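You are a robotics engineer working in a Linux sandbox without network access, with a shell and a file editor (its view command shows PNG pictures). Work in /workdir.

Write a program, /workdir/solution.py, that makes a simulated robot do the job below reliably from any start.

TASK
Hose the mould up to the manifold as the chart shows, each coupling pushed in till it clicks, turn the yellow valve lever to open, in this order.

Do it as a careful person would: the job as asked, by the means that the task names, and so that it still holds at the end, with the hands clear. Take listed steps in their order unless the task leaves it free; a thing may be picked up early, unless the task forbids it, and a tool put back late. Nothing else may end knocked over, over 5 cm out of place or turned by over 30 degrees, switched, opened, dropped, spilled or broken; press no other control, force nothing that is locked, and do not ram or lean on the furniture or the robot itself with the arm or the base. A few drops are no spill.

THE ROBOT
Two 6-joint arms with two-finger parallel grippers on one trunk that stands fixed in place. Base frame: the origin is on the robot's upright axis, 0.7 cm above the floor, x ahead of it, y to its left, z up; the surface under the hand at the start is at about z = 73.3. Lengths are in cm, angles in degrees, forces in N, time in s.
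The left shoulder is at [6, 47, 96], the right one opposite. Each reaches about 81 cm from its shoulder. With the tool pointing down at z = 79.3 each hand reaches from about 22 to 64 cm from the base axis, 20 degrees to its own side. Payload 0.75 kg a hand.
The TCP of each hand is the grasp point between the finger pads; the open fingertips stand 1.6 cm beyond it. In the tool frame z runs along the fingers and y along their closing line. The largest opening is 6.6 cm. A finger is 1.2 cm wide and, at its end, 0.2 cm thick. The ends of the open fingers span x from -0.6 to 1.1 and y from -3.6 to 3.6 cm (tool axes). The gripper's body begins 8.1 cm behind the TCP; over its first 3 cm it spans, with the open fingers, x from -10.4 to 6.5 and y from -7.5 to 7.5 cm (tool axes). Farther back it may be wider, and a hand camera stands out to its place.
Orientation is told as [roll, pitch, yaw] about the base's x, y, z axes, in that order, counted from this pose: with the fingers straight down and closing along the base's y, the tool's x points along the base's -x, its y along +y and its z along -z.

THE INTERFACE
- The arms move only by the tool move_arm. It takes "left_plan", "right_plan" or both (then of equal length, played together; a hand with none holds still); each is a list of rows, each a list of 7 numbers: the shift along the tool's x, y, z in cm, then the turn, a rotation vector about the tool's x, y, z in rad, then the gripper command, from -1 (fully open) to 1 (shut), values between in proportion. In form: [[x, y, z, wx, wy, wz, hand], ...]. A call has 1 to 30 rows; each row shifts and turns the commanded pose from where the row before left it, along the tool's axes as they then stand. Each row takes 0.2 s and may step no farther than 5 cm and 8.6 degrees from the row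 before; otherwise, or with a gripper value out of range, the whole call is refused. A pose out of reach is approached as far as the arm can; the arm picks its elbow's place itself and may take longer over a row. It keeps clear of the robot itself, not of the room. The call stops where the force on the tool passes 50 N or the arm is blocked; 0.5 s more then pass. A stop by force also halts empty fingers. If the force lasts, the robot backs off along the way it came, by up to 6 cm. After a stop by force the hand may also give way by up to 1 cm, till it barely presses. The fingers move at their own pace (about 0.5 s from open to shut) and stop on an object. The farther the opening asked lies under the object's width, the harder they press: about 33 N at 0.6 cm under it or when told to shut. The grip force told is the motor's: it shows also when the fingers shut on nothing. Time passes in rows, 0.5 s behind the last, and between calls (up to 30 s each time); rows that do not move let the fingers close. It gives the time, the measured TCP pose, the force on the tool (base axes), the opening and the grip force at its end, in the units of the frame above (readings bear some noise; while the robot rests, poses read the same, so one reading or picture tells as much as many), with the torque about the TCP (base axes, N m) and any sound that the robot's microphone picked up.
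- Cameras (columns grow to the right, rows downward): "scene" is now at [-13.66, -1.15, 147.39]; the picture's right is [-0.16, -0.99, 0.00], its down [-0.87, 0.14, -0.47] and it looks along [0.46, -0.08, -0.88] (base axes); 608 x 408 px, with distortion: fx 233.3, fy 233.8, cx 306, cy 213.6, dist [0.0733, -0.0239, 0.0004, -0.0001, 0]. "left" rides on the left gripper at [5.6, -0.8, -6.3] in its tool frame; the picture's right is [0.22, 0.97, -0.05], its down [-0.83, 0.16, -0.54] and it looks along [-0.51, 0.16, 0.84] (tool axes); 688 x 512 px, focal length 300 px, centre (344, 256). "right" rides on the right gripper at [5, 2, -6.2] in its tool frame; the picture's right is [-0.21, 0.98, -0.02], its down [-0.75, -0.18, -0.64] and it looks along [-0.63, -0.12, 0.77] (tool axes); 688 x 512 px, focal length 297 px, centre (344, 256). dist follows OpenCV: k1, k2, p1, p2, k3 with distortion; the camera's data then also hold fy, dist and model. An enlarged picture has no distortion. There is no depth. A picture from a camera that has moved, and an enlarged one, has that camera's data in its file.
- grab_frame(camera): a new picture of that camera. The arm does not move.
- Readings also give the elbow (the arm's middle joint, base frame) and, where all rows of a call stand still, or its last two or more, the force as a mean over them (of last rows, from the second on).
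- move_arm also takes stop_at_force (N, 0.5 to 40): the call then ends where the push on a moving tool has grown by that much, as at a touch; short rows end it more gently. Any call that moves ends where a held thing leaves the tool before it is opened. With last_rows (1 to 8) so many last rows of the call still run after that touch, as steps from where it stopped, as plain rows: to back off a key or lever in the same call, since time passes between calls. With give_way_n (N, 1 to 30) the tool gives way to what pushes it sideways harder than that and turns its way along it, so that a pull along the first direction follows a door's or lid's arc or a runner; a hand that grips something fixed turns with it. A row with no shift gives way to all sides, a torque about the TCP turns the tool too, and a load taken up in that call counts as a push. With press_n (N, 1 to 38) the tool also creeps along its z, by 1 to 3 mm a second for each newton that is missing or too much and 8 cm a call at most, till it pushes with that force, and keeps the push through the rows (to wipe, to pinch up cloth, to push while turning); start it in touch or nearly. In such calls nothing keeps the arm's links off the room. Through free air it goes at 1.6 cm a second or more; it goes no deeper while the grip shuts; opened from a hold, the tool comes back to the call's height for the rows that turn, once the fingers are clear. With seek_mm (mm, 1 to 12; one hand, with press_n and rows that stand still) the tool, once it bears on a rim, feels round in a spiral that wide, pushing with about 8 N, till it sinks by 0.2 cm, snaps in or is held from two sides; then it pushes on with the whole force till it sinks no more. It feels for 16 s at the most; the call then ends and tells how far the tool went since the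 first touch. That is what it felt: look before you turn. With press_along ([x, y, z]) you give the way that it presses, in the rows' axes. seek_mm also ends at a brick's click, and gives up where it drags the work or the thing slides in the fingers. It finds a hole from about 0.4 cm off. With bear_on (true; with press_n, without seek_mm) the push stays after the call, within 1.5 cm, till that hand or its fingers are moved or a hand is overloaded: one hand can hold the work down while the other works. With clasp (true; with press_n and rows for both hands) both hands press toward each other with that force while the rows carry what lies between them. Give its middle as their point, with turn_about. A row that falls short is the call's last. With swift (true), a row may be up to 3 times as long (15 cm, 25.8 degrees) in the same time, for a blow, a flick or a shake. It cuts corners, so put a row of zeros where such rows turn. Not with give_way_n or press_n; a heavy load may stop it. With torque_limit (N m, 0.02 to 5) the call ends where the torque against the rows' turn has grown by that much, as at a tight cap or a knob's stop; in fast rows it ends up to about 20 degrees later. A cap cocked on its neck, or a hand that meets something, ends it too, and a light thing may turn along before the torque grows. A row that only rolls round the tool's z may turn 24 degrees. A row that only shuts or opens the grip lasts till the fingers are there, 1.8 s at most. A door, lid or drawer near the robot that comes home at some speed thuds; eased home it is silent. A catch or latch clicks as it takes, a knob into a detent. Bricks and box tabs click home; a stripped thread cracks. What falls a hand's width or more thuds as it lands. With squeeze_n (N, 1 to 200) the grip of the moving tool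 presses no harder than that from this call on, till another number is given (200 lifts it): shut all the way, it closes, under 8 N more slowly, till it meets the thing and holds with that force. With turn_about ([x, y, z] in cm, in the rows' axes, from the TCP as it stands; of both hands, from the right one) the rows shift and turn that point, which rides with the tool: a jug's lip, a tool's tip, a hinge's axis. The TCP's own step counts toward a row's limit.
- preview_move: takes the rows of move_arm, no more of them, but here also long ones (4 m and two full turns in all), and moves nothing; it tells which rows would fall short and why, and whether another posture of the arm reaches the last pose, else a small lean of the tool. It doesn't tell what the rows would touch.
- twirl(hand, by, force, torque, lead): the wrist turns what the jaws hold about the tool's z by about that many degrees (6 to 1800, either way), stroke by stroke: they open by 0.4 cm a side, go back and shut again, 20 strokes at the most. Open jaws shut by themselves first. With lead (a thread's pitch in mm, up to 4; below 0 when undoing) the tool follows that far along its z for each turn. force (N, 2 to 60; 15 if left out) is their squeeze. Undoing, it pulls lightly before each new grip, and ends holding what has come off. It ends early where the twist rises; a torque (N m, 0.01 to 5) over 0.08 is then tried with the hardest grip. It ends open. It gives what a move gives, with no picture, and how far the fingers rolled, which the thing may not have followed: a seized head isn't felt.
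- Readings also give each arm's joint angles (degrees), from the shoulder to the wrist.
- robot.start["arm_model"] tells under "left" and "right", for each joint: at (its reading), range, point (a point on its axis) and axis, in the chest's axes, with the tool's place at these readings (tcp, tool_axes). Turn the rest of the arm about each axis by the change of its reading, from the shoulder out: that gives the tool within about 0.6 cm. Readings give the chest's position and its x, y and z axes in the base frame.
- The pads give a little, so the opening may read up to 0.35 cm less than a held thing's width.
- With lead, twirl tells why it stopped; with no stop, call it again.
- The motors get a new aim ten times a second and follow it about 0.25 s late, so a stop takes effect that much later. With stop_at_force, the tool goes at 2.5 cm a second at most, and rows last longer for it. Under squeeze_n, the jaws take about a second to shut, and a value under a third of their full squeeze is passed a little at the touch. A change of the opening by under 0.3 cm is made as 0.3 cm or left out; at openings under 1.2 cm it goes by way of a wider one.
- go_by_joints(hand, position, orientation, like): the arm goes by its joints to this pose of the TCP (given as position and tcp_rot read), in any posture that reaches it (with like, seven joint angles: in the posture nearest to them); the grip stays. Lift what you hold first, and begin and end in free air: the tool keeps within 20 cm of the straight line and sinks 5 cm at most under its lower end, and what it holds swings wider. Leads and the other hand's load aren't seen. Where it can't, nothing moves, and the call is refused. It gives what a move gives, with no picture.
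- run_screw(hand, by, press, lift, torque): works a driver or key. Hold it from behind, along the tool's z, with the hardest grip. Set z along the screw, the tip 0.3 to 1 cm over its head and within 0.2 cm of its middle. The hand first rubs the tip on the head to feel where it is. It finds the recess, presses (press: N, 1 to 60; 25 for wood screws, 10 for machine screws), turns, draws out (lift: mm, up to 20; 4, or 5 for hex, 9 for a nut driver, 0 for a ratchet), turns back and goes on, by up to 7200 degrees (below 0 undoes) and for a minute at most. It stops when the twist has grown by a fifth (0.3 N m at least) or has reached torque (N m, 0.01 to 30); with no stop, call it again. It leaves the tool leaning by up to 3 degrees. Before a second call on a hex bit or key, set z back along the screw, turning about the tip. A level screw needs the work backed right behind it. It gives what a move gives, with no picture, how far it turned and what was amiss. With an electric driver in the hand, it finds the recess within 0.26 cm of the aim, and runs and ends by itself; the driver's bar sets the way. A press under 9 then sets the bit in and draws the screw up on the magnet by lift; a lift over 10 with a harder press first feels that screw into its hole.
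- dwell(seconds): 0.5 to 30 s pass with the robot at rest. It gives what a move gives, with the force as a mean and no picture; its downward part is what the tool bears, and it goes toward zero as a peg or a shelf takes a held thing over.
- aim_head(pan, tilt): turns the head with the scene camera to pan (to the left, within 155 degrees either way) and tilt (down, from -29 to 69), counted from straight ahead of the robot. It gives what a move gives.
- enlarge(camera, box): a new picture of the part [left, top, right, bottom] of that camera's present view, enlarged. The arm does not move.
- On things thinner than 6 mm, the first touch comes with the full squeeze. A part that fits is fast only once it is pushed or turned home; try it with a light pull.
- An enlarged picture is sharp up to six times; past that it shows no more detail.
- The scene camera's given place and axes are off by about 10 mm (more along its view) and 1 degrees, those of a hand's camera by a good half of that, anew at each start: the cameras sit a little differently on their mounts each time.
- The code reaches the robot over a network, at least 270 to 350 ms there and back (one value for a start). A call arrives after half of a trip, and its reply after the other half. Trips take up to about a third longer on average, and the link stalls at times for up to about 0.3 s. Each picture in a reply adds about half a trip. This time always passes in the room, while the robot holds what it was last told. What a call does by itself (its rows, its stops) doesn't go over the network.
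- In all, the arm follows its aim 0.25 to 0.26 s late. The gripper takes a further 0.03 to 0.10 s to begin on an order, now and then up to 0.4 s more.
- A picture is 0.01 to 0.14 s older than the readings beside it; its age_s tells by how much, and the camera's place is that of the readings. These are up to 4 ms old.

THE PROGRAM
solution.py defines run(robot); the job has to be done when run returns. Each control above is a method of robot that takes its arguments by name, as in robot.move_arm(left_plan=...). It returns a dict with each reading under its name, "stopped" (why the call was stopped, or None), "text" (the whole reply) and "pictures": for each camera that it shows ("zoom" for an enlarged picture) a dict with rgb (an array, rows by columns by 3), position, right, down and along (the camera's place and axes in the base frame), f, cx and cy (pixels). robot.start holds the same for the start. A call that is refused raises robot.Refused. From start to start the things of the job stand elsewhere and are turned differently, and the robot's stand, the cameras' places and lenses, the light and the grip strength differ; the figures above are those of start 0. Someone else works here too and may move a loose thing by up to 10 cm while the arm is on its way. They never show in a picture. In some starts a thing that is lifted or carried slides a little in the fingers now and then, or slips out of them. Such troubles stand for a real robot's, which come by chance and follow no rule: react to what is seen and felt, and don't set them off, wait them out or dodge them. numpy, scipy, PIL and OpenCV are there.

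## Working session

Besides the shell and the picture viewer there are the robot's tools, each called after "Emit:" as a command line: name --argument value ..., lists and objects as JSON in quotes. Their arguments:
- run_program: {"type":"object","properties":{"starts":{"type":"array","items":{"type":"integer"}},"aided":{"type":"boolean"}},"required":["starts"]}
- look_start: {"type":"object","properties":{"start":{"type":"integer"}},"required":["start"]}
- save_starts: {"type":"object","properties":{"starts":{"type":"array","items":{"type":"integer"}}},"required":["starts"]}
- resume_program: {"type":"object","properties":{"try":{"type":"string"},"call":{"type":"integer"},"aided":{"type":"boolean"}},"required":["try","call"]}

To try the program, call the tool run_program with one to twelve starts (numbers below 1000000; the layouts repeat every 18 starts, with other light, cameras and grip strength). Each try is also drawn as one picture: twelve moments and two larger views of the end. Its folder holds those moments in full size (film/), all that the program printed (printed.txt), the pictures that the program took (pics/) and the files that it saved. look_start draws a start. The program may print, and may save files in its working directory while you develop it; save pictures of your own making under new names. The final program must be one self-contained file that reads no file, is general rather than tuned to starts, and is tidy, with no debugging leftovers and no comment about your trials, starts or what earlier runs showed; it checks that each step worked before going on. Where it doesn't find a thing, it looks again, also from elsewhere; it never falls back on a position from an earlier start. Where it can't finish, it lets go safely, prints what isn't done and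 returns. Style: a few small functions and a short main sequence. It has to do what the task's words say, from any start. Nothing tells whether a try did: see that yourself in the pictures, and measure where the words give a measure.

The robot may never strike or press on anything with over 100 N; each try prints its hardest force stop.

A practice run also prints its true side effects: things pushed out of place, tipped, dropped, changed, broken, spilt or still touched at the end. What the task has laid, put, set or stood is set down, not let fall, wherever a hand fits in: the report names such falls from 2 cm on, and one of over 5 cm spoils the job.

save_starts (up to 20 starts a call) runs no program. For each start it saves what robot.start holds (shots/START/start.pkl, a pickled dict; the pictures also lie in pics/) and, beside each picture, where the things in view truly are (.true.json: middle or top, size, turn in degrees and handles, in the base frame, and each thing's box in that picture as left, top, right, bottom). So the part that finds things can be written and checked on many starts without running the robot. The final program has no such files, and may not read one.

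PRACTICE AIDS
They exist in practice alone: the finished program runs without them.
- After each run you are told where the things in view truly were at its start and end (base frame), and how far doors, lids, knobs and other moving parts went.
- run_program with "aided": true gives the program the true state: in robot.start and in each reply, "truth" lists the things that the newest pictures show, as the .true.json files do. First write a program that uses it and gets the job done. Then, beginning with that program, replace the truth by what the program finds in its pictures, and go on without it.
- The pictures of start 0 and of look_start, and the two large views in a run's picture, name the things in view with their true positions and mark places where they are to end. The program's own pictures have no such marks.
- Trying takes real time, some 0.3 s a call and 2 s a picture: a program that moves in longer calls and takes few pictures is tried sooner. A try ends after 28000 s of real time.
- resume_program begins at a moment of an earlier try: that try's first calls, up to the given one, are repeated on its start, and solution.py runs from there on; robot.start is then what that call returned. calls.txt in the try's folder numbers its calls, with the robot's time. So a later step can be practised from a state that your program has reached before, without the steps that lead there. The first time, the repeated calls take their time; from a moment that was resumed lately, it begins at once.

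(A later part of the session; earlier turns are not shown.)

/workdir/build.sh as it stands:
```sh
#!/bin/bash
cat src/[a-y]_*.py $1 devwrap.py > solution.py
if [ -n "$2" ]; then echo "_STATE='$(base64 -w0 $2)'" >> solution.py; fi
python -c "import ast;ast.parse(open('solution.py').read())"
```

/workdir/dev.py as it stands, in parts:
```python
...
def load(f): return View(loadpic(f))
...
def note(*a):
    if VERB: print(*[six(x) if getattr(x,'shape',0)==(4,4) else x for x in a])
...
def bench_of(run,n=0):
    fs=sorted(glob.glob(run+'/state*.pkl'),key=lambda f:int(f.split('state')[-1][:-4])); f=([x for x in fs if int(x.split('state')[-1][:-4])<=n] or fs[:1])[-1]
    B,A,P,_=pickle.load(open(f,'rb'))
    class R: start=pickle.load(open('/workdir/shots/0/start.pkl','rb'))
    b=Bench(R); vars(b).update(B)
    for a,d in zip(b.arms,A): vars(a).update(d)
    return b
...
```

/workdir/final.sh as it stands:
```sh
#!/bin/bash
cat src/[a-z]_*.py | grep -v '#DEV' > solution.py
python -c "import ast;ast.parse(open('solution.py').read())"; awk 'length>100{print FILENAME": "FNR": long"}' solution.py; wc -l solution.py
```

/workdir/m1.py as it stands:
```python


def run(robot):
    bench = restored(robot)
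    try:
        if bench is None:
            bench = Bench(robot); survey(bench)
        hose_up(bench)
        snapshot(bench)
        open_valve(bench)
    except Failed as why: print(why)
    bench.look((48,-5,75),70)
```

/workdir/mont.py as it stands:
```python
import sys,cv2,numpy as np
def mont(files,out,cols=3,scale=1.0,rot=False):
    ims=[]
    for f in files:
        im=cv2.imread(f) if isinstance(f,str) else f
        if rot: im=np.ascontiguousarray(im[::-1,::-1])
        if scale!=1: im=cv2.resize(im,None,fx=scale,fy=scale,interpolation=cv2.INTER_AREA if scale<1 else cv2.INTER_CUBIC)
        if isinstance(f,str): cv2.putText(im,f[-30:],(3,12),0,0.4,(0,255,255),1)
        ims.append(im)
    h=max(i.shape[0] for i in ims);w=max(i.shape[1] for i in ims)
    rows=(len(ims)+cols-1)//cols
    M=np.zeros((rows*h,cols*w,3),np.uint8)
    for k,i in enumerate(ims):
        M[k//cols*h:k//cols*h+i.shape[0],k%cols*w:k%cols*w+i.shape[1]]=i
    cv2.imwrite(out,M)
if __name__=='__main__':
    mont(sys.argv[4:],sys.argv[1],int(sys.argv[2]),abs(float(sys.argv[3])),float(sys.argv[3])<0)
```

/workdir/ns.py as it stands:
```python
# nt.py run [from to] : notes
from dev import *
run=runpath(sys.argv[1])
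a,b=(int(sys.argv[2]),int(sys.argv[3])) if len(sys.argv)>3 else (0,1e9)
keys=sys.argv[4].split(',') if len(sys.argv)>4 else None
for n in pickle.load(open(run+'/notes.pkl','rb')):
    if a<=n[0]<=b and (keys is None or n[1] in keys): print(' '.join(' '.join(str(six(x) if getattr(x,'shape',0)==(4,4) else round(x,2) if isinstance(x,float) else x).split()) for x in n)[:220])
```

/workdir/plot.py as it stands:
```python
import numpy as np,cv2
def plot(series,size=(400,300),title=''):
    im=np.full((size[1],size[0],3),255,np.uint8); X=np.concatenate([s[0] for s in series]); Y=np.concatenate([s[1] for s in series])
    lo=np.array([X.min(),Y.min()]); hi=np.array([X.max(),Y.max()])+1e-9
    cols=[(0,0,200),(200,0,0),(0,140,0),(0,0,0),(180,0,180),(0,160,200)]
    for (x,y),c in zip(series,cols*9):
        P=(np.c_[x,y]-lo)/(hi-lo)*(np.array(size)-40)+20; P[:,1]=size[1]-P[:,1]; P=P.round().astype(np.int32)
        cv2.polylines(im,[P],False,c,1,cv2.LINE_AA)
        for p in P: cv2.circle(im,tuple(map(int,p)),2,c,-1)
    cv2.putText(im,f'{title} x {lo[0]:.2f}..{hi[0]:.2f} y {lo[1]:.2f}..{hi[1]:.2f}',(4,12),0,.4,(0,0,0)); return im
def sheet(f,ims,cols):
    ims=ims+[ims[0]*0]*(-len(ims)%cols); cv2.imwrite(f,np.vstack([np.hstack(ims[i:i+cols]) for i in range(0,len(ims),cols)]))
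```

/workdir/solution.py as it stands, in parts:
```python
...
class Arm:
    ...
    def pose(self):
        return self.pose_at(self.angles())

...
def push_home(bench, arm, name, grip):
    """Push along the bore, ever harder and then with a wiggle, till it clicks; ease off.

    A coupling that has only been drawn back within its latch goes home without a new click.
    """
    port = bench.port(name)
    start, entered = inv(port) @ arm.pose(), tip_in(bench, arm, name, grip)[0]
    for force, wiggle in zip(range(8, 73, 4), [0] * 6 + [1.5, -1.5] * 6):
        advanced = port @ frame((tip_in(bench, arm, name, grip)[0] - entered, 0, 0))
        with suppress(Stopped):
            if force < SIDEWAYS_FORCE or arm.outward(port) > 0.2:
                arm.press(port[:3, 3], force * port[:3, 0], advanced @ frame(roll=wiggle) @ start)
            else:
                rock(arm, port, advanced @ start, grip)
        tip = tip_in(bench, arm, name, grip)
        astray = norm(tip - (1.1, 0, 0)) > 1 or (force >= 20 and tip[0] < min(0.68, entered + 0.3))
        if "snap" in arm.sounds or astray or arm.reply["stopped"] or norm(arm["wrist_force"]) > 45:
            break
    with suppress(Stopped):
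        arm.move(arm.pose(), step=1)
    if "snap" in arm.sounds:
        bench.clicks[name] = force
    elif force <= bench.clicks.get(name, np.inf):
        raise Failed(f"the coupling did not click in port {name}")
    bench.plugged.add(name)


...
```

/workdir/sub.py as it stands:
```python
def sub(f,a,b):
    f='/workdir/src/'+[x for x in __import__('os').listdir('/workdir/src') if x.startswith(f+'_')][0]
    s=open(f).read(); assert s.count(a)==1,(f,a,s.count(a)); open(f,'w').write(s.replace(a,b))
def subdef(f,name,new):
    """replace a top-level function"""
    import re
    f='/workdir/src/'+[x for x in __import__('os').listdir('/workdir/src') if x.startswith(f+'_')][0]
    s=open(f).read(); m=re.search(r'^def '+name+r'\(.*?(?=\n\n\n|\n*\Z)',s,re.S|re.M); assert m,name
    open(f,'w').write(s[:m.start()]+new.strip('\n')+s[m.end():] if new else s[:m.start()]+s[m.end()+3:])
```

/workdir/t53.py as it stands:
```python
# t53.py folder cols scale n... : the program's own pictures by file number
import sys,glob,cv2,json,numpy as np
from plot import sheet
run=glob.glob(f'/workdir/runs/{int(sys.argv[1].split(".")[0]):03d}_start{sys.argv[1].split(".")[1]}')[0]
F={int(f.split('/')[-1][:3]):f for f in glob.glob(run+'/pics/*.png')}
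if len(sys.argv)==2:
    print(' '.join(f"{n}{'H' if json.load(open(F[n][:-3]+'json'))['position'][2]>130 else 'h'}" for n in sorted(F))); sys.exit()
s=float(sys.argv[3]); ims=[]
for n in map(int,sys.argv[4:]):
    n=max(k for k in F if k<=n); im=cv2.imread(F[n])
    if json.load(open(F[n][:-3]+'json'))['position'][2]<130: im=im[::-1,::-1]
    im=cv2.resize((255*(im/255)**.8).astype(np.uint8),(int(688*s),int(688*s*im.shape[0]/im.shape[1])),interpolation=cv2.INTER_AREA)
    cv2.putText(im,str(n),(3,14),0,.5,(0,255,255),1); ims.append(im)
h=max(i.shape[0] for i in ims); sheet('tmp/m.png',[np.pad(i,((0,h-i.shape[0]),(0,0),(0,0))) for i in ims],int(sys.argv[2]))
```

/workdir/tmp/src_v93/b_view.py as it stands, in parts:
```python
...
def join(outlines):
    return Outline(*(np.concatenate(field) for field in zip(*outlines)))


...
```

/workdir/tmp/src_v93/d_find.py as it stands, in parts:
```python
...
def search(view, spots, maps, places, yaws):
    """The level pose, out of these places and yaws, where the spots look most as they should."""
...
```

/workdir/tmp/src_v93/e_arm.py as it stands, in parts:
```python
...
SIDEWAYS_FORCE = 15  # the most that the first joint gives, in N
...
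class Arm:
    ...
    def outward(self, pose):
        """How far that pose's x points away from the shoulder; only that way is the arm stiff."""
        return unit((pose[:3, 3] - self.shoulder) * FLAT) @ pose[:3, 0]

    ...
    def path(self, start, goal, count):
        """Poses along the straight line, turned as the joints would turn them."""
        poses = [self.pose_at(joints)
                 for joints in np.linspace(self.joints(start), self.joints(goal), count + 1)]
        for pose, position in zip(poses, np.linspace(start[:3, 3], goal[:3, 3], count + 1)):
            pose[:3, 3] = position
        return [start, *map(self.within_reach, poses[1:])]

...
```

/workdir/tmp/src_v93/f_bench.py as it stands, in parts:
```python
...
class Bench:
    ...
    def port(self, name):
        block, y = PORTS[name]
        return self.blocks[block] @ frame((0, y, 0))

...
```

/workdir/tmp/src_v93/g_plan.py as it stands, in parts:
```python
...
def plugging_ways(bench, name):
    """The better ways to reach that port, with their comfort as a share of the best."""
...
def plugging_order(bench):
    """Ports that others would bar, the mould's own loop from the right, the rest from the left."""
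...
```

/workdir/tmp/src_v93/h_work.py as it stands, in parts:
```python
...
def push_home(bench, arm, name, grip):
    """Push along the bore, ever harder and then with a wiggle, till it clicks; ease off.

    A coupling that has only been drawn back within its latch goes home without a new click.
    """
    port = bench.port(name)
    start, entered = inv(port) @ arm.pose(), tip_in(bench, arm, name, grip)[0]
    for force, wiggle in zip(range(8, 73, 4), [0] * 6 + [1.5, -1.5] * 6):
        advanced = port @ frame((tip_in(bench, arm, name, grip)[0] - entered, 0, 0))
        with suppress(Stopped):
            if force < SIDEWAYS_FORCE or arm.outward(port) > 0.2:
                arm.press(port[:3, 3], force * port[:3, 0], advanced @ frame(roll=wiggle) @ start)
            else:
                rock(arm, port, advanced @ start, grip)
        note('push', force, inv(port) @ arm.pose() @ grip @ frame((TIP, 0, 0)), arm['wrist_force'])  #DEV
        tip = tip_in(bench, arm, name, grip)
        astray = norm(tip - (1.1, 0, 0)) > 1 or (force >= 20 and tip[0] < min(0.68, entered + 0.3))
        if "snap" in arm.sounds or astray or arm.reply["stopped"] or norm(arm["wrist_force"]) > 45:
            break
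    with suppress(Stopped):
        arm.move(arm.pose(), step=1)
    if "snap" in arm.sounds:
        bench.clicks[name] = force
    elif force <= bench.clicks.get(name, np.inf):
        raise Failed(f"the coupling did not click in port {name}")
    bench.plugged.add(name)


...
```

Emit:
run_program --starts '[672,673,674,675,676,677,678,679,680,681,682,683]'

```text
start 672: the program ran to its end; ended at 515 s after 282 calls; force stops 0; side effects: none; picture: runs/113_start672/film.png
truly, at the start (base frame, cm): black hose middle [30.2, 19.2, 74.6]; black coupling middle [40.4, 20.7, 74.9], turned -110.0 degrees; black coupling middle [40.5, 14.6, 74.9], turned -91.0 degrees; red hose middle [27.2, -6.5, 74.5]; red coupling middle [38.3, 6.1, 74.9], turned -81.0 degrees; red coupling middle [38.6, -18.6, 74.9], turned -96.0 degrees; blue hose middle [24.5, -29.0, 74.5]; blue coupling middle [36.6, -24.6, 74.9], turned -108.0 degrees; blue coupling middle [32.2, -41.0, 74.9], turned -120.0 degrees; yellow valve lever middle [51.8, 10.0, 84.0], turned to 0.0 degrees (shut 0.0, open 90.0); steel mould middle [62.2, -11.6, 79.3], turned -19.0 degrees
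truly, at the end (base frame, cm): black hose middle [57.0, -29.9, 77.9]; black coupling middle [56.7, -19.0, 79.6], turned -20.0 degrees; black coupling middle [62.1, -20.8, 79.6], turned -18.0 degrees; red hose middle [39.8, 14.6, 76.5]; red coupling middle [38.3, 3.0, 74.9], turned 146.0 degrees; red coupling middle [47.4, 12.0, 79.6], turned -90.0 degrees; blue hose middle [42.3, -9.1, 78.4]; blue coupling middle [47.5, 5.5, 79.6], turned -88.0 degrees; blue coupling middle [51.4, -17.2, 79.6], turned -19.0 degrees; yellow valve lever middle [51.8, 10.0, 84.0], turned to 0.0 degrees (shut 0.0, open 90.0)
truly, parts that move: yellow valve lever turns from 0 (shut) to 90 (open) degrees: 0 at the start, 0 to 0 on the way, 0 at the end
Port 4: the red hose is too short for the way the mould stands.
Stopped: the valve has to stay shut while a port is empty. Not done: port 4, the valve.

start 673: the program ran to its end; ended at 665 s after 347 calls; force stops 0; side effects: none; picture: runs/113_start673/film.png
truly, at the start (base frame, cm): black hose middle [46.6, 13.4, 74.1]; black coupling middle [57.2, 16.6, 74.4], turned -102.0 degrees; black coupling middle [56.5, 7.3, 74.4], turned -96.0 degrees; red hose middle [27.1, -22.9, 74.0]; red coupling middle [32.0, -7.8, 74.4], turned -62.0 degrees; red coupling middle [42.3, -27.3, 74.4], turned -62.0 degrees; blue hose middle [25.0, -36.4, 74.2]; blue coupling middle [27.0, -23.3, 74.5], turned -43.0 degrees; blue coupling middle [39.2, -36.1, 74.4], turned -62.0 degrees; yellow valve lever middle [51.7, 0.0, 83.5], turned to 0.0 degrees (shut 0.0, open 90.0); red tape gun middle [37.7, 73.6, 76.4], turned 6.0 degrees; brown carton right wall middle [34.8, 94.3, 74.0], turned to 2.0 degrees (shut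 90.0, open 0.0); brown carton right top flap middle [43.3, 94.6, 74.0], turned to -0.0 degrees (shut 90.0, open 0.0); brown carton right bottom flap middle [26.3, 94.1, 74.0], turned to -0.0 degrees (shut 90.0, open 0.0); brown carton back wall middle [34.7, 97.3, 74.6], turned to 178.0 degrees (shut 90.0, open 0.0)
truly, at the end (base frame, cm): black hose middle [49.5, -32.5, 77.9]; black coupling middle [59.4, -28.5, 79.1], turned 129.0 degrees; black coupling middle [55.9, -24.0, 79.1], turned 127.0 degrees; red hose middle [50.1, -17.4, 79.8]; red coupling middle [47.4, 1.8, 79.2], turned -87.0 degrees; red coupling middle [62.8, -32.8, 79.2], turned -54.0 degrees; blue hose middle [40.7, -15.4, 77.4]; blue coupling middle [47.5, -4.6, 79.1], turned -87.0 degrees; blue coupling middle [52.5, -19.6, 79.1], turned -52.0 degrees; yellow valve lever middle [56.3, -4.3, 83.5], turned to 90.0 degrees (shut 0.0, open 90.0); red tape gun middle [37.7, 73.6, 76.4], turned 6.0 degrees
truly, parts that move: yellow valve lever turns from 0 (shut) to 90 (open) degrees: 0 at the start, 0 to 90 on the way, 90 at the end; brown carton right wall turns from 90 (shut) to 0 (open) degrees: 2 at the start, 2 to 2 on the way, 2 at the end; brown carton right top flap turns from 90 (shut) to 0 (open) degrees: -0 at the start, -0 to -0 on the way, -0 at the end; brown carton right bottom flap turns from 90 (shut) to 0 (open) degrees: -0 at the start, -0 to -0 on the way, -0 at the end; brown carton back wall turns from 90 (shut) to 0 (open) degrees: 178 at the start, 178 to 178 on the way, 178 at the end

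start 674: the program ran to its end; ended at 824 s after 424 calls; force stops 0; side effects: none; picture: runs/113_start674/film.png
truly, at the start (base frame, cm): black hose middle [31.4, 29.0, 73.9]; black coupling middle [41.9, 36.4, 74.2], turned -75.0 degrees; black coupling middle [41.4, 22.6, 74.2], turned -96.0 degrees; red hose middle [28.5, -4.4, 73.8]; red coupling middle [35.8, 9.4, 74.2], turned -73.0 degrees; red coupling middle [42.1, -9.2, 74.2], turned -57.0 degrees; blue hose middle [36.1, -35.1, 73.8]; blue coupling middle [42.6, -24.7, 74.2], turned -74.0 degrees; blue coupling middle [50.0, -39.5, 74.2], turned -83.0 degrees; yellow valve lever middle [52.5, 13.1, 83.3], turned to 0.0 degrees (shut 0.0, open 90.0)
truly, at the end (base frame, cm): black hose middle [47.8, 2.0, 77.2]; black coupling middle [56.9, -4.1, 78.9], turned -145.0 degrees; black coupling middle [52.3, -7.4, 78.9], turned -143.0 degrees; red hose middle [37.7, 4.7, 76.2]; red coupling middle [48.0, 14.6, 78.9], turned -85.0 degrees; red coupling middle [47.7, -10.6, 79.0], turned -144.0 degrees; blue hose middle [47.4, 7.3, 76.8]; blue coupling middle [61.4, -0.9, 78.9], turned -142.0 degrees; blue coupling middle [48.8, 8.2, 78.9], turned -83.0 degrees; yellow valve lever middle [57.5, 9.2, 83.3], turned to 90.0 degrees (shut 0.0, open 90.0)
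truly, parts that move: yellow valve lever turns from 0 (shut) to 90 (open) degrees: 0 at the start, 0 to 90 on the way, 90 at the end

start 675: the program ran to its end; ended at 645 s after 348 calls; force stops 0; side effects: none; picture: runs/113_start675/film.png
truly, at the start (base frame, cm): black hose middle [37.7, 15.9, 75.5]; black coupling middle [47.2, 19.7, 75.5], turned -97.0 degrees; black coupling middle [49.0, 12.2, 75.5], turned -87.0 degrees; red hose middle [27.3, 3.4, 75.1]; red coupling middle [43.4, 8.8, 75.5], turned -109.0 degrees; red coupling middle [31.0, -12.4, 75.5], turned -122.0 degrees; blue hose middle [34.0, -24.1, 75.1]; blue coupling middle [48.2, -21.5, 75.5], turned -113.0 degrees; blue coupling middle [35.9, -39.1, 75.5], turned -146.0 degrees; yellow valve lever middle [55.1, 0.8, 84.5], turned to 0.0 degrees (shut 0.0, open 90.0)
truly, at the end (base frame, cm): black hose middle [45.8, -26.5, 78.2]; black coupling middle [55.3, -21.9, 80.1], turned -81.0 degrees; black coupling middle [56.3, -27.4, 80.2], turned -80.0 degrees; red hose middle [47.1, -15.3, 80.3]; red coupling middle [51.0, 3.1, 80.2], turned -94.0 degrees; red coupling middle [57.3, -32.9, 80.2], turned -82.0 degrees; blue hose middle [42.1, -11.2, 77.9]; blue coupling middle [54.3, -16.4, 80.1], turned 100.0 degrees; blue coupling middle [50.2, -3.2, 80.2], turned -95.0 degrees; yellow valve lever middle [59.0, -4.1, 84.5], turned to 90.0 degrees (shut 0.0, open 90.0)
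truly, parts that move: yellow valve lever turns from 0 (shut) to 90 (open) degrees: 0 at the start, 0 to 90 on the way, 90 at the end

start 676: the program ran to its end; ended at 473 s after 260 calls; force stops 0; side effects: none; picture: runs/113_start676/film.png
truly, at the start (base frame, cm): black hose middle [28.2, 9.7, 74.8]; black coupling middle [36.8, 21.0, 74.8], turned -60.0 degrees; black coupling middle [38.7, 0.5, 74.8], turned -108.0 degrees; red hose middle [33.2, -2.5, 74.4]; red coupling middle [42.0, 12.2, 74.8], turned -81.0 degrees; red coupling middle [44.0, -19.6, 74.8], turned -123.0 degrees; blue hose middle [36.6, -48.9, 74.4]; blue coupling middle [38.2, -35.4, 74.8], turned -37.0 degrees; blue coupling middle [50.0, -47.4, 74.8], turned -53.0 degrees; yellow valve lever middle [51.2, 5.5, 83.9], turned to 0.0 degrees (shut 0.0, open 90.0); steel mould middle [64.2, -17.2, 79.2], turned -40.0 degrees
truly, at the end (base frame, cm): black hose middle [51.9, -31.8, 77.9]; black coupling middle [56.4, -22.1, 79.5], turned -41.0 degrees; black coupling middle [60.7, -25.8, 79.5], turned -40.0 degrees; red hose middle [33.7, -5.4, 75.7]; red coupling middle [46.8, 7.3, 79.5], turned -89.0 degrees; red coupling middle [36.8, -26.0, 74.8], turned -153.0 degrees; blue hose middle [41.1, -12.1, 78.3]; blue coupling middle [47.0, 0.8, 79.5], turned -87.0 degrees; blue coupling middle [52.1, -18.5, 79.6], turned -40.0 degrees; yellow valve lever middle [51.2, 5.5, 83.9], turned to 0.0 degrees (shut 0.0, open 90.0); red tape gun middle [37.2, 79.1, 76.8], turned 6.0 degrees
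truly, parts that move: yellow valve lever turns from 0 (shut) to 90 (open) degrees: 0 at the start, 0 to 0 on the way, 0 at the end
Port 4: the red hose is too short for the way the mould stands.
Stopped: the valve has to stay shut while a port is empty. Not done: port 4, the valve.

start 677: the program ran to its end; ended at 524 s after 275 calls; force stops 0; side effects: none; picture: runs/113_start677/film.png
truly, at the start (base frame, cm): black hose middle [30.3, 22.8, 73.9]; black coupling middle [39.9, 18.4, 74.2], turned -144.0 degrees; black coupling middle [35.8, 12.9, 74.2], turned -126.0 degrees; red hose middle [29.0, 0.2, 73.8]; red coupling middle [40.1, 3.8, 74.2], turned -133.0 degrees; red coupling middle [39.3, -9.5, 74.2], turned -85.0 degrees; blue hose middle [30.2, -21.9, 73.9]; blue coupling middle [40.4, -22.3, 74.2], turned -141.0 degrees; blue coupling middle [36.8, -34.4, 74.2], turned -131.0 degrees; yellow valve lever middle [54.2, 12.1, 83.3], turned to 0.0 degrees (shut 0.0, open 90.0); steel mould middle [59.5, -13.5, 78.6], turned -47.0 degrees
truly, at the end (base frame, cm): black hose middle [45.6, -26.7, 77.4]; black coupling middle [51.0, -17.6, 78.9], turned -47.0 degrees; black coupling middle [55.0, -21.6, 78.9], turned -46.0 degrees; red hose middle [37.3, 1.5, 77.2]; red coupling middle [49.9, 13.9, 78.9], turned -89.0 degrees; red coupling middle [34.9, -19.1, 74.8], turned -112.0 degrees; blue hose middle [39.5, -4.3, 78.8]; blue coupling middle [47.2, -13.4, 78.9], turned 133.0 degrees; blue coupling middle [49.9, 7.5, 78.9], turned 92.0 degrees; yellow valve lever middle [54.2, 12.1, 83.3], turned to 0.0 degrees (shut 0.0, open 90.0)
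truly, parts that move: yellow valve lever turns from 0 (shut) to 90 (open) degrees: 0 at the start, 0 to 0 on the way, 0 at the end
Port 4: the red hose is too short for the way the mould stands.
Stopped: the valve has to stay shut while a port is empty. Not done: port 4, the valve.

start 678: the program ran to its end; ended at 729 s after 387 calls; force stops 0; side effects: none; picture: runs/113_start678/film.png
truly, at the start (base frame, cm): black hose middle [42.0, 17.7, 75.4]; black coupling middle [50.5, 20.3, 75.8], turned -104.0 degrees; black coupling middle [53.5, 17.5, 75.8], turned -72.0 degrees; red hose middle [27.3, -9.8, 75.4]; red coupling middle [39.2, 2.9, 75.8], turned -82.0 degrees; red coupling middle [37.6, -22.5, 75.8], turned -96.0 degrees; blue hose middle [31.6, -22.9, 75.7]; blue coupling middle [41.6, -15.9, 75.8], turned -88.0 degrees; blue coupling middle [42.8, -26.5, 75.8], turned -73.0 degrees; yellow valve lever middle [54.0, 3.2, 84.8], turned to 0.0 degrees (shut 0.0, open 90.0); steel mould middle [56.9, -23.5, 80.2], turned -115.0 degrees
truly, at the end (base frame, cm): black hose middle [39.5, -15.8, 78.8]; black coupling middle [50.1, -17.3, 80.4], turned -116.0 degrees; black coupling middle [47.6, -22.4, 80.4], turned -114.0 degrees; red hose middle [38.4, -8.8, 80.3]; red coupling middle [50.0, 5.6, 80.5], turned -96.0 degrees; red coupling middle [45.4, -27.5, 80.5], turned -115.0 degrees; blue hose middle [41.6, -5.2, 79.0]; blue coupling middle [52.4, -12.2, 80.4], turned -120.0 degrees; blue coupling middle [49.2, -0.8, 80.5], turned -96.0 degrees; yellow valve lever middle [57.9, -1.8, 84.8], turned to 90.0 degrees (shut 0.0, open 90.0)
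truly, parts that move: yellow valve lever turns from 0 (shut) to 90 (open) degrees: 0 at the start, 0 to 90 on the way, 90 at the end

start 679: the program ran to its end; ended at 757 s after 412 calls; force stops 0; side effects: none; picture: runs/113_start679/film.png
truly, at the start (base frame, cm): black hose middle [30.4, 10.6, 74.3]; black coupling middle [40.0, 17.3, 74.7], turned -77.0 degrees; black coupling middle [41.3, 7.5, 74.7], turned -80.0 degrees; red hose middle [25.5, -14.3, 74.3]; red coupling middle [37.4, -7.0, 74.7], turned -113.0 degrees; red coupling middle [35.8, -26.7, 74.7], turned -99.0 degrees; blue hose middle [25.1, -39.5, 74.3]; blue coupling middle [38.6, -36.4, 74.7], turned -101.0 degrees; blue coupling middle [32.4, -45.9, 74.7], turned -82.0 degrees; yellow valve lever middle [50.2, -0.1, 83.7], turned to 0.0 degrees (shut 0.0, open 90.0); steel mould middle [51.8, -23.7, 79.1], turned -63.0 degrees
truly, at the end (base frame, cm): black hose middle [34.8, -32.3, 77.9]; black coupling middle [42.7, -25.2, 79.3], turned -64.0 degrees; black coupling middle [45.2, -30.2, 79.4], turned -63.0 degrees; red hose middle [40.7, -17.7, 79.9]; red coupling middle [46.0, 1.9, 79.4], turned -89.0 degrees; red coupling middle [47.8, -35.2, 79.4], turned -64.0 degrees; blue hose middle [33.4, -13.7, 77.5]; blue coupling middle [40.2, -20.2, 79.4], turned 117.0 degrees; blue coupling middle [45.8, -4.5, 79.4], turned -89.0 degrees; yellow valve lever middle [54.6, -4.6, 83.7], turned to 90.0 degrees (shut 0.0, open 90.0); red tape gun middle [39.5, 74.1, 76.7], turned 4.0 degrees
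truly, parts that move: yellow valve lever turns from 0 (shut) to 90 (open) degrees: 0 at the start, 0 to 90 on the way, 90 at the end

start 680: the program ran to its end; ended at 701 s after 369 calls; force stops 0; side effects: none; picture: runs/113_start680/film.png
truly, at the start (base frame, cm): black hose middle [24.2, 26.3, 74.4]; black coupling middle [37.6, 24.9, 74.7], turned -111.0 degrees; black coupling middle [27.9, 16.6, 74.7], turned -120.0 degrees; red hose middle [29.8, 0.3, 74.3]; red coupling middle [38.9, 15.5, 74.7], turned -60.0 degrees; red coupling middle [41.4, -6.0, 74.7], turned -57.0 degrees; blue hose middle [28.0, -35.1, 74.4]; blue coupling middle [38.4, -34.7, 74.7], turned -132.0 degrees; blue coupling middle [36.7, -44.7, 74.7], turned -109.0 degrees; yellow valve lever middle [49.3, 8.0, 83.8], turned to 0.0 degrees (shut 0.0, open 90.0); steel mould middle [55.0, -17.0, 79.1], turned -103.0 degrees
truly, at the end (base frame, cm): black hose middle [36.4, -12.8, 77.3]; black coupling middle [46.9, -12.3, 79.4], turned -105.0 degrees; black coupling middle [45.7, -17.8, 79.4], turned -103.0 degrees; red hose middle [35.7, -5.9, 78.4]; red coupling middle [45.0, 10.1, 79.4], turned -91.0 degrees; red coupling middle [44.5, -23.3, 79.4], turned -102.0 degrees; blue hose middle [36.2, -1.7, 76.9]; blue coupling middle [44.9, 3.7, 79.4], turned -91.0 degrees; blue coupling middle [48.2, -6.9, 79.4], turned -101.0 degrees; yellow valve lever middle [53.7, 3.4, 83.8], turned to 90.0 degrees (shut 0.0, open 90.0)
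truly, parts that move: yellow valve lever turns from 0 (shut) to 90 (open) degrees: 0 at the start, 0 to 90 on the way, 90 at the end

start 681: the program ran to its end; ended at 607 s after 322 calls; force stops 0; side effects: none; picture: runs/113_start681/film.png
truly, at the start (base frame, cm): black hose middle [38.2, 29.2, 73.7]; black coupling middle [45.1, 39.0, 74.1], turned -58.0 degrees; black coupling middle [49.2, 30.0, 74.1], turned -56.0 degrees; red hose middle [26.0, 6.8, 73.7]; red coupling middle [38.9, 14.1, 74.1], turned -110.0 degrees; red coupling middle [35.3, -4.7, 74.1], turned -91.0 degrees; blue hose middle [30.9, -24.5, 73.7]; blue coupling middle [34.9, -12.6, 74.1], turned -63.0 degrees; blue coupling middle [45.8, -28.1, 74.1], turned -82.0 degrees; yellow valve lever middle [52.7, 14.9, 83.2], turned to 0.0 degrees (shut 0.0, open 90.0); steel mould middle [60.9, -9.7, 78.5], turned -32.0 degrees
truly, at the end (base frame, cm): black hose middle [51.1, -26.1, 77.4]; black coupling middle [53.7, -15.7, 78.8], turned -34.0 degrees; black coupling middle [58.5, -18.7, 78.8], turned -32.0 degrees; red hose middle [33.4, 3.2, 75.1]; red coupling middle [48.5, 17.1, 78.8], turned -93.0 degrees; red coupling middle [28.1, -18.8, 74.1], turned -176.0 degrees; blue hose middle [40.9, -3.1, 77.4]; blue coupling middle [48.0, 10.7, 78.8], turned -94.0 degrees; blue coupling middle [49.0, -12.6, 78.8], turned -33.0 degrees; yellow valve lever middle [52.7, 14.9, 83.2], turned to 0.0 degrees (shut 0.0, open 90.0)
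truly, parts that move: yellow valve lever turns from 0 (shut) to 90 (open) degrees: 0 at the start, 0 to 0 on the way, 0 at the end
Port 4: the red hose is too short for the way the mould stands.
Stopped: the valve has to stay shut while a port is empty. Not done: port 4, the valve.

start 682: the program ran to its end; ended at 742 s after 374 calls; force stops 0; side effects: none; picture: runs/113_start682/film.png
truly, at the start (base frame, cm): black hose middle [27.8, 9.9, 75.0]; black coupling middle [38.0, 16.2, 75.3], turned -81.0 degrees; black coupling middle [37.9, 7.1, 75.3], turned -74.0 degrees; red hose middle [31.1, -14.2, 74.9]; red coupling middle [39.3, -0.7, 75.3], turned -75.0 degrees; red coupling middle [44.9, -22.0, 75.3], turned -75.0 degrees; blue hose middle [31.3, -39.3, 75.0]; blue coupling middle [36.0, -27.6, 75.3], turned -53.0 degrees; blue coupling middle [40.9, -35.3, 75.3], turned -25.0 degrees; yellow valve lever middle [49.9, 4.7, 84.4], turned to 0.0 degrees (shut 0.0, open 90.0); steel mould middle [58.3, -20.1, 79.7], turned -105.0 degrees
truly, at the end (base frame, cm): black hose middle [39.8, -15.0, 78.2]; black coupling middle [50.5, -15.0, 80.0], turned -106.0 degrees; black coupling middle [48.9, -20.4, 80.0], turned -104.0 degrees; red hose middle [36.9, -9.3, 78.6]; red coupling middle [45.5, 6.2, 80.0], turned -85.0 degrees; red coupling middle [47.6, -25.9, 80.0], turned -105.0 degrees; blue hose middle [38.9, -6.2, 77.6]; blue coupling middle [46.0, -0.2, 80.0], turned -85.0 degrees; blue coupling middle [52.0, -9.7, 80.0], turned -104.0 degrees; yellow valve lever middle [54.8, 0.6, 84.4], turned to 89.2 degrees (shut 0.0, open 90.0); red tape gun middle [31.5, 77.3, 77.3], turned 10.0 degrees
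truly, parts that move: yellow valve lever turns from 0 (shut) to 90 (open) degrees: 0 at the start, 0 to 89.2 on the way, 89.2 at the end

start 683: the program ran to its end; ended at 869 s after 458 calls; force stops 0; side effects: none; picture: runs/113_start683/film.png
truly, at the start (base frame, cm): black hose middle [24.6, 20.9, 75.0]; black coupling middle [36.3, 21.1, 75.3], turned -108.0 degrees; black coupling middle [33.0, 17.6, 75.3], turned -78.0 degrees; red hose middle [34.1, -14.0, 74.9]; red coupling middle [39.3, 2.6, 75.3], turned -54.0 degrees; red coupling middle [47.8, -19.2, 75.3], turned -54.0 degrees; blue hose middle [33.1, -40.1, 75.0]; blue coupling middle [41.1, -32.3, 75.3], turned -77.0 degrees; blue coupling middle [44.4, -38.5, 75.3], turned -52.0 degrees; yellow valve lever middle [50.5, 8.9, 84.4], turned to 0.0 degrees (shut 0.0, open 90.0); steel mould middle [61.3, -13.2, 79.7], turned -118.0 degrees
truly, at the end (base frame, cm): black hose middle [44.3, -5.0, 77.4]; black coupling middle [54.7, -6.5, 80.0], turned -118.0 degrees; black coupling middle [52.1, -11.6, 80.0], turned -116.0 degrees; red hose middle [37.8, -1.2, 77.6]; red coupling middle [46.3, 11.2, 80.0], turned -96.0 degrees; red coupling middle [49.5, -16.5, 80.0], turned -117.0 degrees; blue hose middle [42.0, 0.6, 77.9]; blue coupling middle [45.7, 4.9, 80.0], turned -96.0 degrees; blue coupling middle [57.2, -1.6, 80.0], turned -116.0 degrees; yellow valve lever middle [54.5, 4.0, 84.4], turned to 90.0 degrees (shut 0.0, open 90.0)
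truly, parts that move: yellow valve lever turns from 0 (shut) to 90 (open) degrees: 0 at the start, 0 to 90 on the way, 90 at the end
Port 1: the coupling did not click in port 1.
Port 1: the coupling did not click in port 1.
```

```bash
cd /workdir && cmp solution.py tmp/final_v11.py && echo same && ls runs | tail -3 && python t53.py 113.683
```

```text
same
113_start681
113_start682
113_start683
0h 2h 6h 10H 11H 12H 13H 16h 18h 21h 24h 27h 29h 32h 34h 40h 42h 45h 47h 50h 52h 55h 57h 61H 63H 64H 65H 68h 70h 73h 86H 87H 88H 90H 93h 95h 98h 104h 107h 111h 128H 129H 130H 132H 134h 137h 139h 153H 154H 155H 156H 158h 161h 163h 169h 172h 175h 193H 194H 195H 196H 209H 210H 211H 212H 214h 216h 219h 224h 227h 231h 246H 247H 248H 249H 251h 253h 256h 267H 269H 270H 271H 272H 274h 276h 278h 285h 288h 291h 307H 308H 309H 310H 312h 315h 317h 322h 325h 328h 357H 358H 360h 362h 364h 392H 393H 395h 397h 399h 423H 424H 425H 426H 429h 431h 433h 438h 441h 444h 459H 460H 461H 510H
```

```bash
cd /workdir && cat > t126.py <<'E'
from dev import *
import re
np.set_printoptions(precision=1)
D={}
for r in sorted(glob.glob('/workdir/runs/*')):
    if glob.glob(r+'/state*.pkl') and int(r[14:17])>25: D[int(re.search(r'start(\d+)',r)[1])%18]=r
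for L in sorted(D):
    b=bench_of(D[L]); b.plugged=set(); out=[]
    for name in plugging_order(b):
        W=plugging_ways(b,name)
        out.append(name[:3]+':'+','.join(f"{a.side[0]}{max(w.comfort for w in W if w.arm is a):.1f}/{a.outward(b.port(name)):.2f}" for a in b.arms if any(w.arm is a for w in W)))
        b.plugged.add(name)
    print(L,'  '.join(out))
for n in (312,322,360,395): print(n,np.round(json.load(open(glob.glob(f'runs/113_start683/pics/{n}*.json')[0]))['position'],1),os.path.basename(glob.glob(f'runs/113_start683/pics/{n}*.json')[0]))
E
python t126.py; rm -f tmp/m.png; python t53.py 113.683 3 0.7 310 328 358 364 393 424
```

```text
0 3:r1.0/1.00  2:r1.0/0.99  RET:l1.0/0.72  FLO:l1.0/0.67  1:r1.0/0.97  4:r1.0/1.00
1 3:r1.0/0.85  2:r1.0/0.81  RET:l1.0/0.78  FLO:l1.0/0.72  1:r1.0/0.76  4:r1.0/0.90
2 3:r1.0/0.85  2:r1.0/0.79  RET:l1.0/0.74,r0.7/0.62  FLO:l0.5/0.69,r1.0/0.67  1:r1.0/0.74  4:r1.0/0.90
3 3:r1.0/0.90  2:r1.0/0.86  RET:l1.0/0.88  FLO:l1.0/0.82  1:l0.7/0.47,r1.0/0.81  4:r1.0/0.94
4 3:r1.0/0.98  2:r1.0/0.95  RET:l1.0/0.66,r0.5/0.70  FLO:l0.8/0.61,r1.0/0.75  1:r1.0/0.92  4:r1.0/1.00
5 3:r1.0/0.99  2:r1.0/1.00  RET:l1.0/0.70,r0.4/0.58  FLO:l1.0/0.64,r0.8/0.62  1:r1.0/1.00  4:r1.0/0.98
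6 3:r1.0/0.70  2:r1.0/0.75  RET:l1.0/0.77  FLO:l1.0/0.71,r0.5/0.63  1:r1.0/0.79  4:r1.0/0.66
7 3:r1.0/0.95  2:r1.0/0.97  RET:l1.0/0.66,r0.7/0.68  FLO:l0.6/0.61,r1.0/0.73  1:r1.0/0.99  4:r1.0/0.91
8 1:r1.0/-0.07  3:r1.0/-0.08  2:r1.0/-0.07  RET:l1.0/0.73  FLO:l1.0/0.67  4:r1.0/-0.09
9 3:r1.0/0.98  2:r1.0/0.96  RET:l1.0/0.80,r0.6/0.59  FLO:l0.6/0.75,r1.0/0.64  1:r1.0/0.93  4:r1.0/1.00
10 3:r1.0/0.88  2:r1.0/0.92  RET:l1.0/0.71  FLO:l1.0/0.66,r0.8/0.69  1:r1.0/0.95  4:r1.0/0.84
11 3:r1.0/0.97  2:r1.0/0.99  RET:l1.0/0.80  FLO:l1.0/0.75  1:r1.0/1.00  4:r1.0/0.94
12 3:r1.0/0.58  2:r1.0/0.53  RET:l1.0/0.81,r0.4/0.56  FLO:l0.8/0.77,r1.0/0.60  1:r1.0/0.49  4:r1.0/0.64
13 3:r1.0/1.00  2:r1.0/1.00  RET:l1.0/0.69,r0.8/0.62  FLO:l0.6/0.64,r1.0/0.67  1:r1.0/0.98  4:r1.0/0.98
14 3:r1.0/0.67  2:r1.0/0.61  RET:l1.0/0.76  FLO:l1.0/0.71,r0.7/0.60  1:r1.0/0.57  4:r1.0/0.72
15 3:r1.0/0.88  2:r1.0/0.91  RET:l1.0/0.87  FLO:l1.0/0.82  1:r1.0/0.95  4:r1.0/0.84
16 3:r1.0/0.69  2:r1.0/0.64  RET:l1.0/0.65,r0.4/0.67  FLO:l1.0/0.59,r1.0/0.72  1:r1.0/0.59  4:r1.0/0.75
17 3:r1.0/0.44  2:r1.0/0.40  RET:l1.0/0.81  FLO:l1.0/0.75,r0.5/0.55  1:r1.0/0.37  4:r1.0/0.48
312 [ 31.4 -14.1  90.6] 312_right.json
322 [47.6 -0.1 85.9] 322_zoom.json
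360 [45.4 -1.  93.6] 360_right.json
395 [45.5 -1.1 93.7] 395_right.json
```

View /workdir/tmp/m.png

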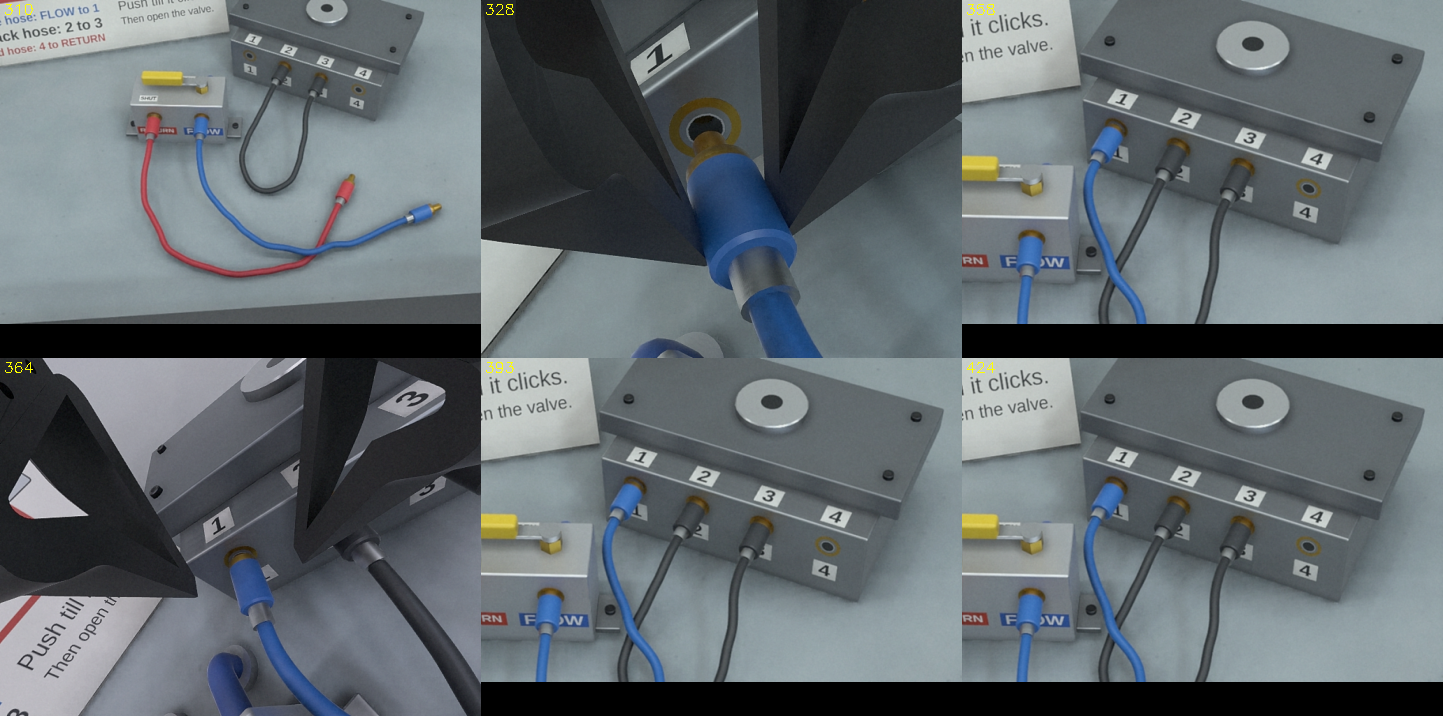

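```bash
cd /workdir && cat > tmp/ed.py <<'E'
from sub import *
sub('h','''if force < SIDEWAYS_FORCE or arm.outward(port) > 0.2:''','''if force < SIDEWAYS_FORCE + 80 * max(arm.outward(port), 0):''')
E
PYTHONPATH=. python tmp/ed.py; ./build.sh m1.py
```

```text
(no output)
```

Emit:
run_program --starts '[683]' --aided true

```text
start 683: the program ran to its end; ended at 751 s after 399 calls; force stops 0; side effects: none; picture: runs/114_start683/film.png
truly, at the start (base frame, cm): black hose middle [24.6, 20.9, 75.0]; black coupling middle [36.3, 21.1, 75.3], turned -108.0 degrees; black coupling middle [33.0, 17.6, 75.3], turned -78.0 degrees; red hose middle [34.1, -14.0, 74.9]; red coupling middle [39.3, 2.6, 75.3], turned -54.0 degrees; red coupling middle [47.8, -19.2, 75.3], turned -54.0 degrees; blue hose middle [33.1, -40.1, 75.0]; blue coupling middle [41.1, -32.3, 75.3], turned -77.0 degrees; blue coupling middle [44.4, -38.5, 75.3], turned -52.0 degrees; yellow valve lever middle [50.5, 8.9, 84.4], turned to 0.0 degrees (shut 0.0, open 90.0); steel mould middle [61.3, -13.2, 79.7], turned -118.0 degrees
truly, at the end (base frame, cm): black hose middle [44.3, -5.0, 77.4]; black coupling middle [54.8, -6.5, 80.0], turned -119.0 degrees; black coupling middle [52.1, -11.6, 80.0], turned -116.0 degrees; red hose middle [37.8, -1.2, 77.8]; red coupling middle [46.4, 11.2, 80.0], turned -96.0 degrees; red coupling middle [49.5, -16.5, 80.0], turned -117.0 degrees; blue hose middle [42.1, 0.5, 77.9]; blue coupling middle [45.7, 4.9, 80.0], turned -95.0 degrees; blue coupling middle [57.3, -1.6, 80.0], turned -116.0 degrees; yellow valve lever middle [54.5, 4.0, 84.4], turned to 90.0 degrees (shut 0.0, open 90.0)
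truly, parts that move: yellow valve lever turns from 0 (shut) to 90 (open) degrees: 0 at the start, 0 to 90 on the way, 90 at the end
```

```bash
cd /workdir && python su.py 114; python ns.py 114 0 900 PLAN,push,heard,FAILED | cut -c1-100 | awk '/PLAN/{p=($4=="1"||$4=="2"||$4=="3"||$4=="4")} p' | head -90
```

```text
114_start683 @47 shift black l t28 | @67 3 r1.0 t16 F32 | @103 shift black l t22 | @124 2 r0.9 t22 F32 | @160 TUG red l t22 op0.62 | @174 RET l1.0 t16 F24 | @208 shift red r t22 | @228 FLO r0.5 t16 F28 | @265 1 r1.0 t16 F48 | @305 4 r1.0 t16 F24 | @341 lever [89, 0]
51 PLAN black 3 right -0.27 [-0.4 0. -0.85 0. 4. 0. ] (False, np.False_, np.True_, np.float64(26.475
71 PLAN black 3 right 1.0 [-0.4 0. -0.85 0. 16. 0. ] (False, np.False_, False, np.float64(5.71483856
92 push 8 [ 0.69 -0.07 -0.13 17.37 -0.3 0.33] [-14.8, -2.9, 2.0]
93 push 12 [ 0.83 -0.07 -0.15 17.21 0.03 0.49] [-18.0, -1.7, 2.1]
94 push 16 [ 0.94 -0.11 -0.17 16.9 -0.14 0.41] [-24.9, -2.4, 3.3]
95 push 20 [ 0.97 -0.1 -0.17 16.71 -0.12 0.36] [-25.8, -3.3, 3.0]
96 push 24 [ 1.01 -0.06 -0.18 16.81 -0.13 0.39] [-20.7, 1.7, 1.8]
97 push 28 [ 1.18 -0.09 -0.16 16.48 -0.6 0.91] [-22.8, -0.7, 1.1]
98 heard snap
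98 push 32 [ 1.4 -0.03 -0.18 17.43 -0.7 0.46] [-14.7, 8.1, 7.7]
107 PLAN black 2 right -0.29 [-0.4 0. -0.85 0. 10. 0. ] (False, np.False_, np.True_, np.float64(21.5
128 PLAN black 2 right 0.86 [-0.4 0. -0.85 0. 22. 0. ] (False, np.False_, np.False_, np.float64(15.6
149 push 8 [ 0.72 -0. -0.06 23.73 -0.49 0.11] [-14.4, -5.2, 2.6]
150 push 12 [ 0.9 -0.02 -0.09 23.68 -0.27 0.18] [-22.5, -4.9, 3.6]
151 push 16 [ 0.98 -0.03 -0.09 23.53 -0.55 0.14] [-19.1, 0.8, 2.9]
152 push 20 [ 1. -0.02 -0.1 23.53 -0.54 0.15] [-26.1, -6.7, 3.1]
153 push 24 [ 1.03 -0.02 -0.09 23.52 -0.64 0.25] [-20.6, 0.1, 4.7]
154 push 28 [ 1.12 -0.01 -0.1 23.07 -0.96 0.42] [-19.9, 0.4, 2.7]
155 heard snap
155 push 32 [ 1.43 0.04 -0.13 24.03 -1.46 0.47] [-12.6, 8.7, 7.4]
212 PLAN red 4 right 1.0 [-0.4 0. -0.85 0. 16. 0. ] (False, np.False_, False, np.float64(10.38780913
269 PLAN blue 1 right 1.0 [-0.4 0. -0.85 0. 16. 0. ] (False, np.False_, np.False_, np.float64(30.967
290 push 8 [ 0.72 -0.02 -0.11 23.29 -0.21 1.59] [-6.0, 3.0, 1.4]
291 push 12 [ 0.89 -0.04 -0.13 23.17 -0.39 1.47] [-26.9, -10.7, 1.9]
292 push 16 [ 0.94 -0.04 -0.14 23.06 -0.48 1.45] [-30.3, -12.7, 3.0]
293 push 20 [ 0.95 -0.03 -0.15 23.05 -0.58 1.55] [-19.6, -2.3, 3.6]
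294 push 24 [ 1. -0.03 -0.14 22.79 -1.15 1.91] [-26.0, -6.7, 2.5]
295 push 28 [ 1.02 -0.03 -0.14 22.67 -1.34 1.89] [-12.4, 5.2, 3.4]
296 push 32 [ 1.14 0.05 -0.19 23.67 -1.97 2.1 ] [-3.3, 16.4, 6.9]
297 push 36 [ 1.14 -0. -0.16 21.13 -2.07 2.19] [-24.8, -4.7, 4.7]
298 push 40 [ 1.17 0.05 -0.15 23.08 -2.81 2.4 ] [-0.1, 18.2, 4.4]
299 push 44 [ 1.16 0.01 -0.12 20.86 -2.74 2.25] [-27.8, -6.8, 2.3]
300 heard snap
300 push 48 [ 1.35 0.07 -0.19 23.16 -0.49 0.99] [4.1, 18.1, 5.4]
309 PLAN red 4 right 1.0 [-0.4 0. -0.85 0. 16. 0. ] (False, np.False_, False, np.float64(6.305476185
330 push 8 [ 0.71 -0.04 -0.09 -0.31 0.82 0.34] [-17.1, -5.4, 1.3]
331 push 12 [ 0.8 -0.04 -0.12 -0.6 1.03 0.57] [-16.9, -0.4, 2.5]
332 push 16 [ 0.93 -0.06 -0.11 -0.6 1.03 0.38] [-17.9, 4.6, 3.0]
333 push 20 [ 1.18 -0.07 -0.09 -0.8 0.64 0.83] [-25.4, -0.7, 1.2]
334 heard snap
334 push 24 [ 1.37 -0.06 -0.08 -0.6 0.53 0.78] [-24.9, -1.0, 1.3]
```

```bash
cd /workdir && cat > tmp/ed.py <<'E'
from sub import *
sub('h','''if force < SIDEWAYS_FORCE + 80 * max(arm.outward(port), 0):''','''if force < strength:''')
sub('h','''    start, entered = inv(port) @ arm.pose(), tip_in''','''    strength = SIDEWAYS_FORCE + 80 * max(arm.outward(port), 0)
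    start, entered = inv(port) @ arm.pose(), tip_in''')
E
PYTHONPATH=. python tmp/ed.py; cp -r src tmp/src_v94 && ./final.sh && cp solution.py tmp/final_v12.py && sed -n '/^def rock/,/^def plug/p' solution.py; grep -c "note(\|snapshot\|truth\|open(" solution.py
```

```text
1601 solution.py
def rock(arm, port, pose, grip):
    """Walk the coupling in by rocking it about the port's mouth, where the arm is too weak."""
    mouth = grip @ frame((TIP - 0.8, 0, 0))
    poses = [pose @ mouth @ frame(yaw=yaw) @ inv(mouth) for yaw in (5, -5, 5, -5, 0)]
    arm.press(port[:3, 3], SIDEWAYS_FORCE * port[:3, 0], *poses, step=3.3)


def push_home(bench, arm, name, grip):
    """Push along the bore, ever harder and then with a wiggle, till it clicks; ease off.

    A coupling that has only been drawn back within its latch goes home without a new click.
    """
    port = bench.port(name)
    strength = SIDEWAYS_FORCE + 80 * max(arm.outward(port), 0)
    start, entered = inv(port) @ arm.pose(), tip_in(bench, arm, name, grip)[0]
    for force, wiggle in zip(range(8, 73, 4), [0] * 6 + [1.5, -1.5] * 6):
        advanced = port @ frame((tip_in(bench, arm, name, grip)[0] - entered, 0, 0))
        with suppress(Stopped):
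            if force < strength:
                arm.press(port[:3, 3], force * port[:3, 0], advanced @ frame(roll=wiggle) @ start)
            else:
                rock(arm, port, advanced @ start, grip)
        tip = tip_in(bench, arm, name, grip)
        astray = norm(tip - (1.1, 0, 0)) > 1 or (force >= 20 and tip[0] < min(0.68, entered + 0.3))
        if "snap" in arm.sounds or astray or arm.reply["stopped"] or norm(arm["wrist_force"]) > 45:
            break
    with suppress(Stopped):
        arm.move(arm.pose(), step=1)
    if "snap" in arm.sounds:
        bench.clicks[name] = force
    elif force <= bench.clicks.get(name, np.inf):
        raise Failed(f"the coupling did not click in port {name}")
    bench.plugged.add(name)


def plug(bench, name, end):
0
```

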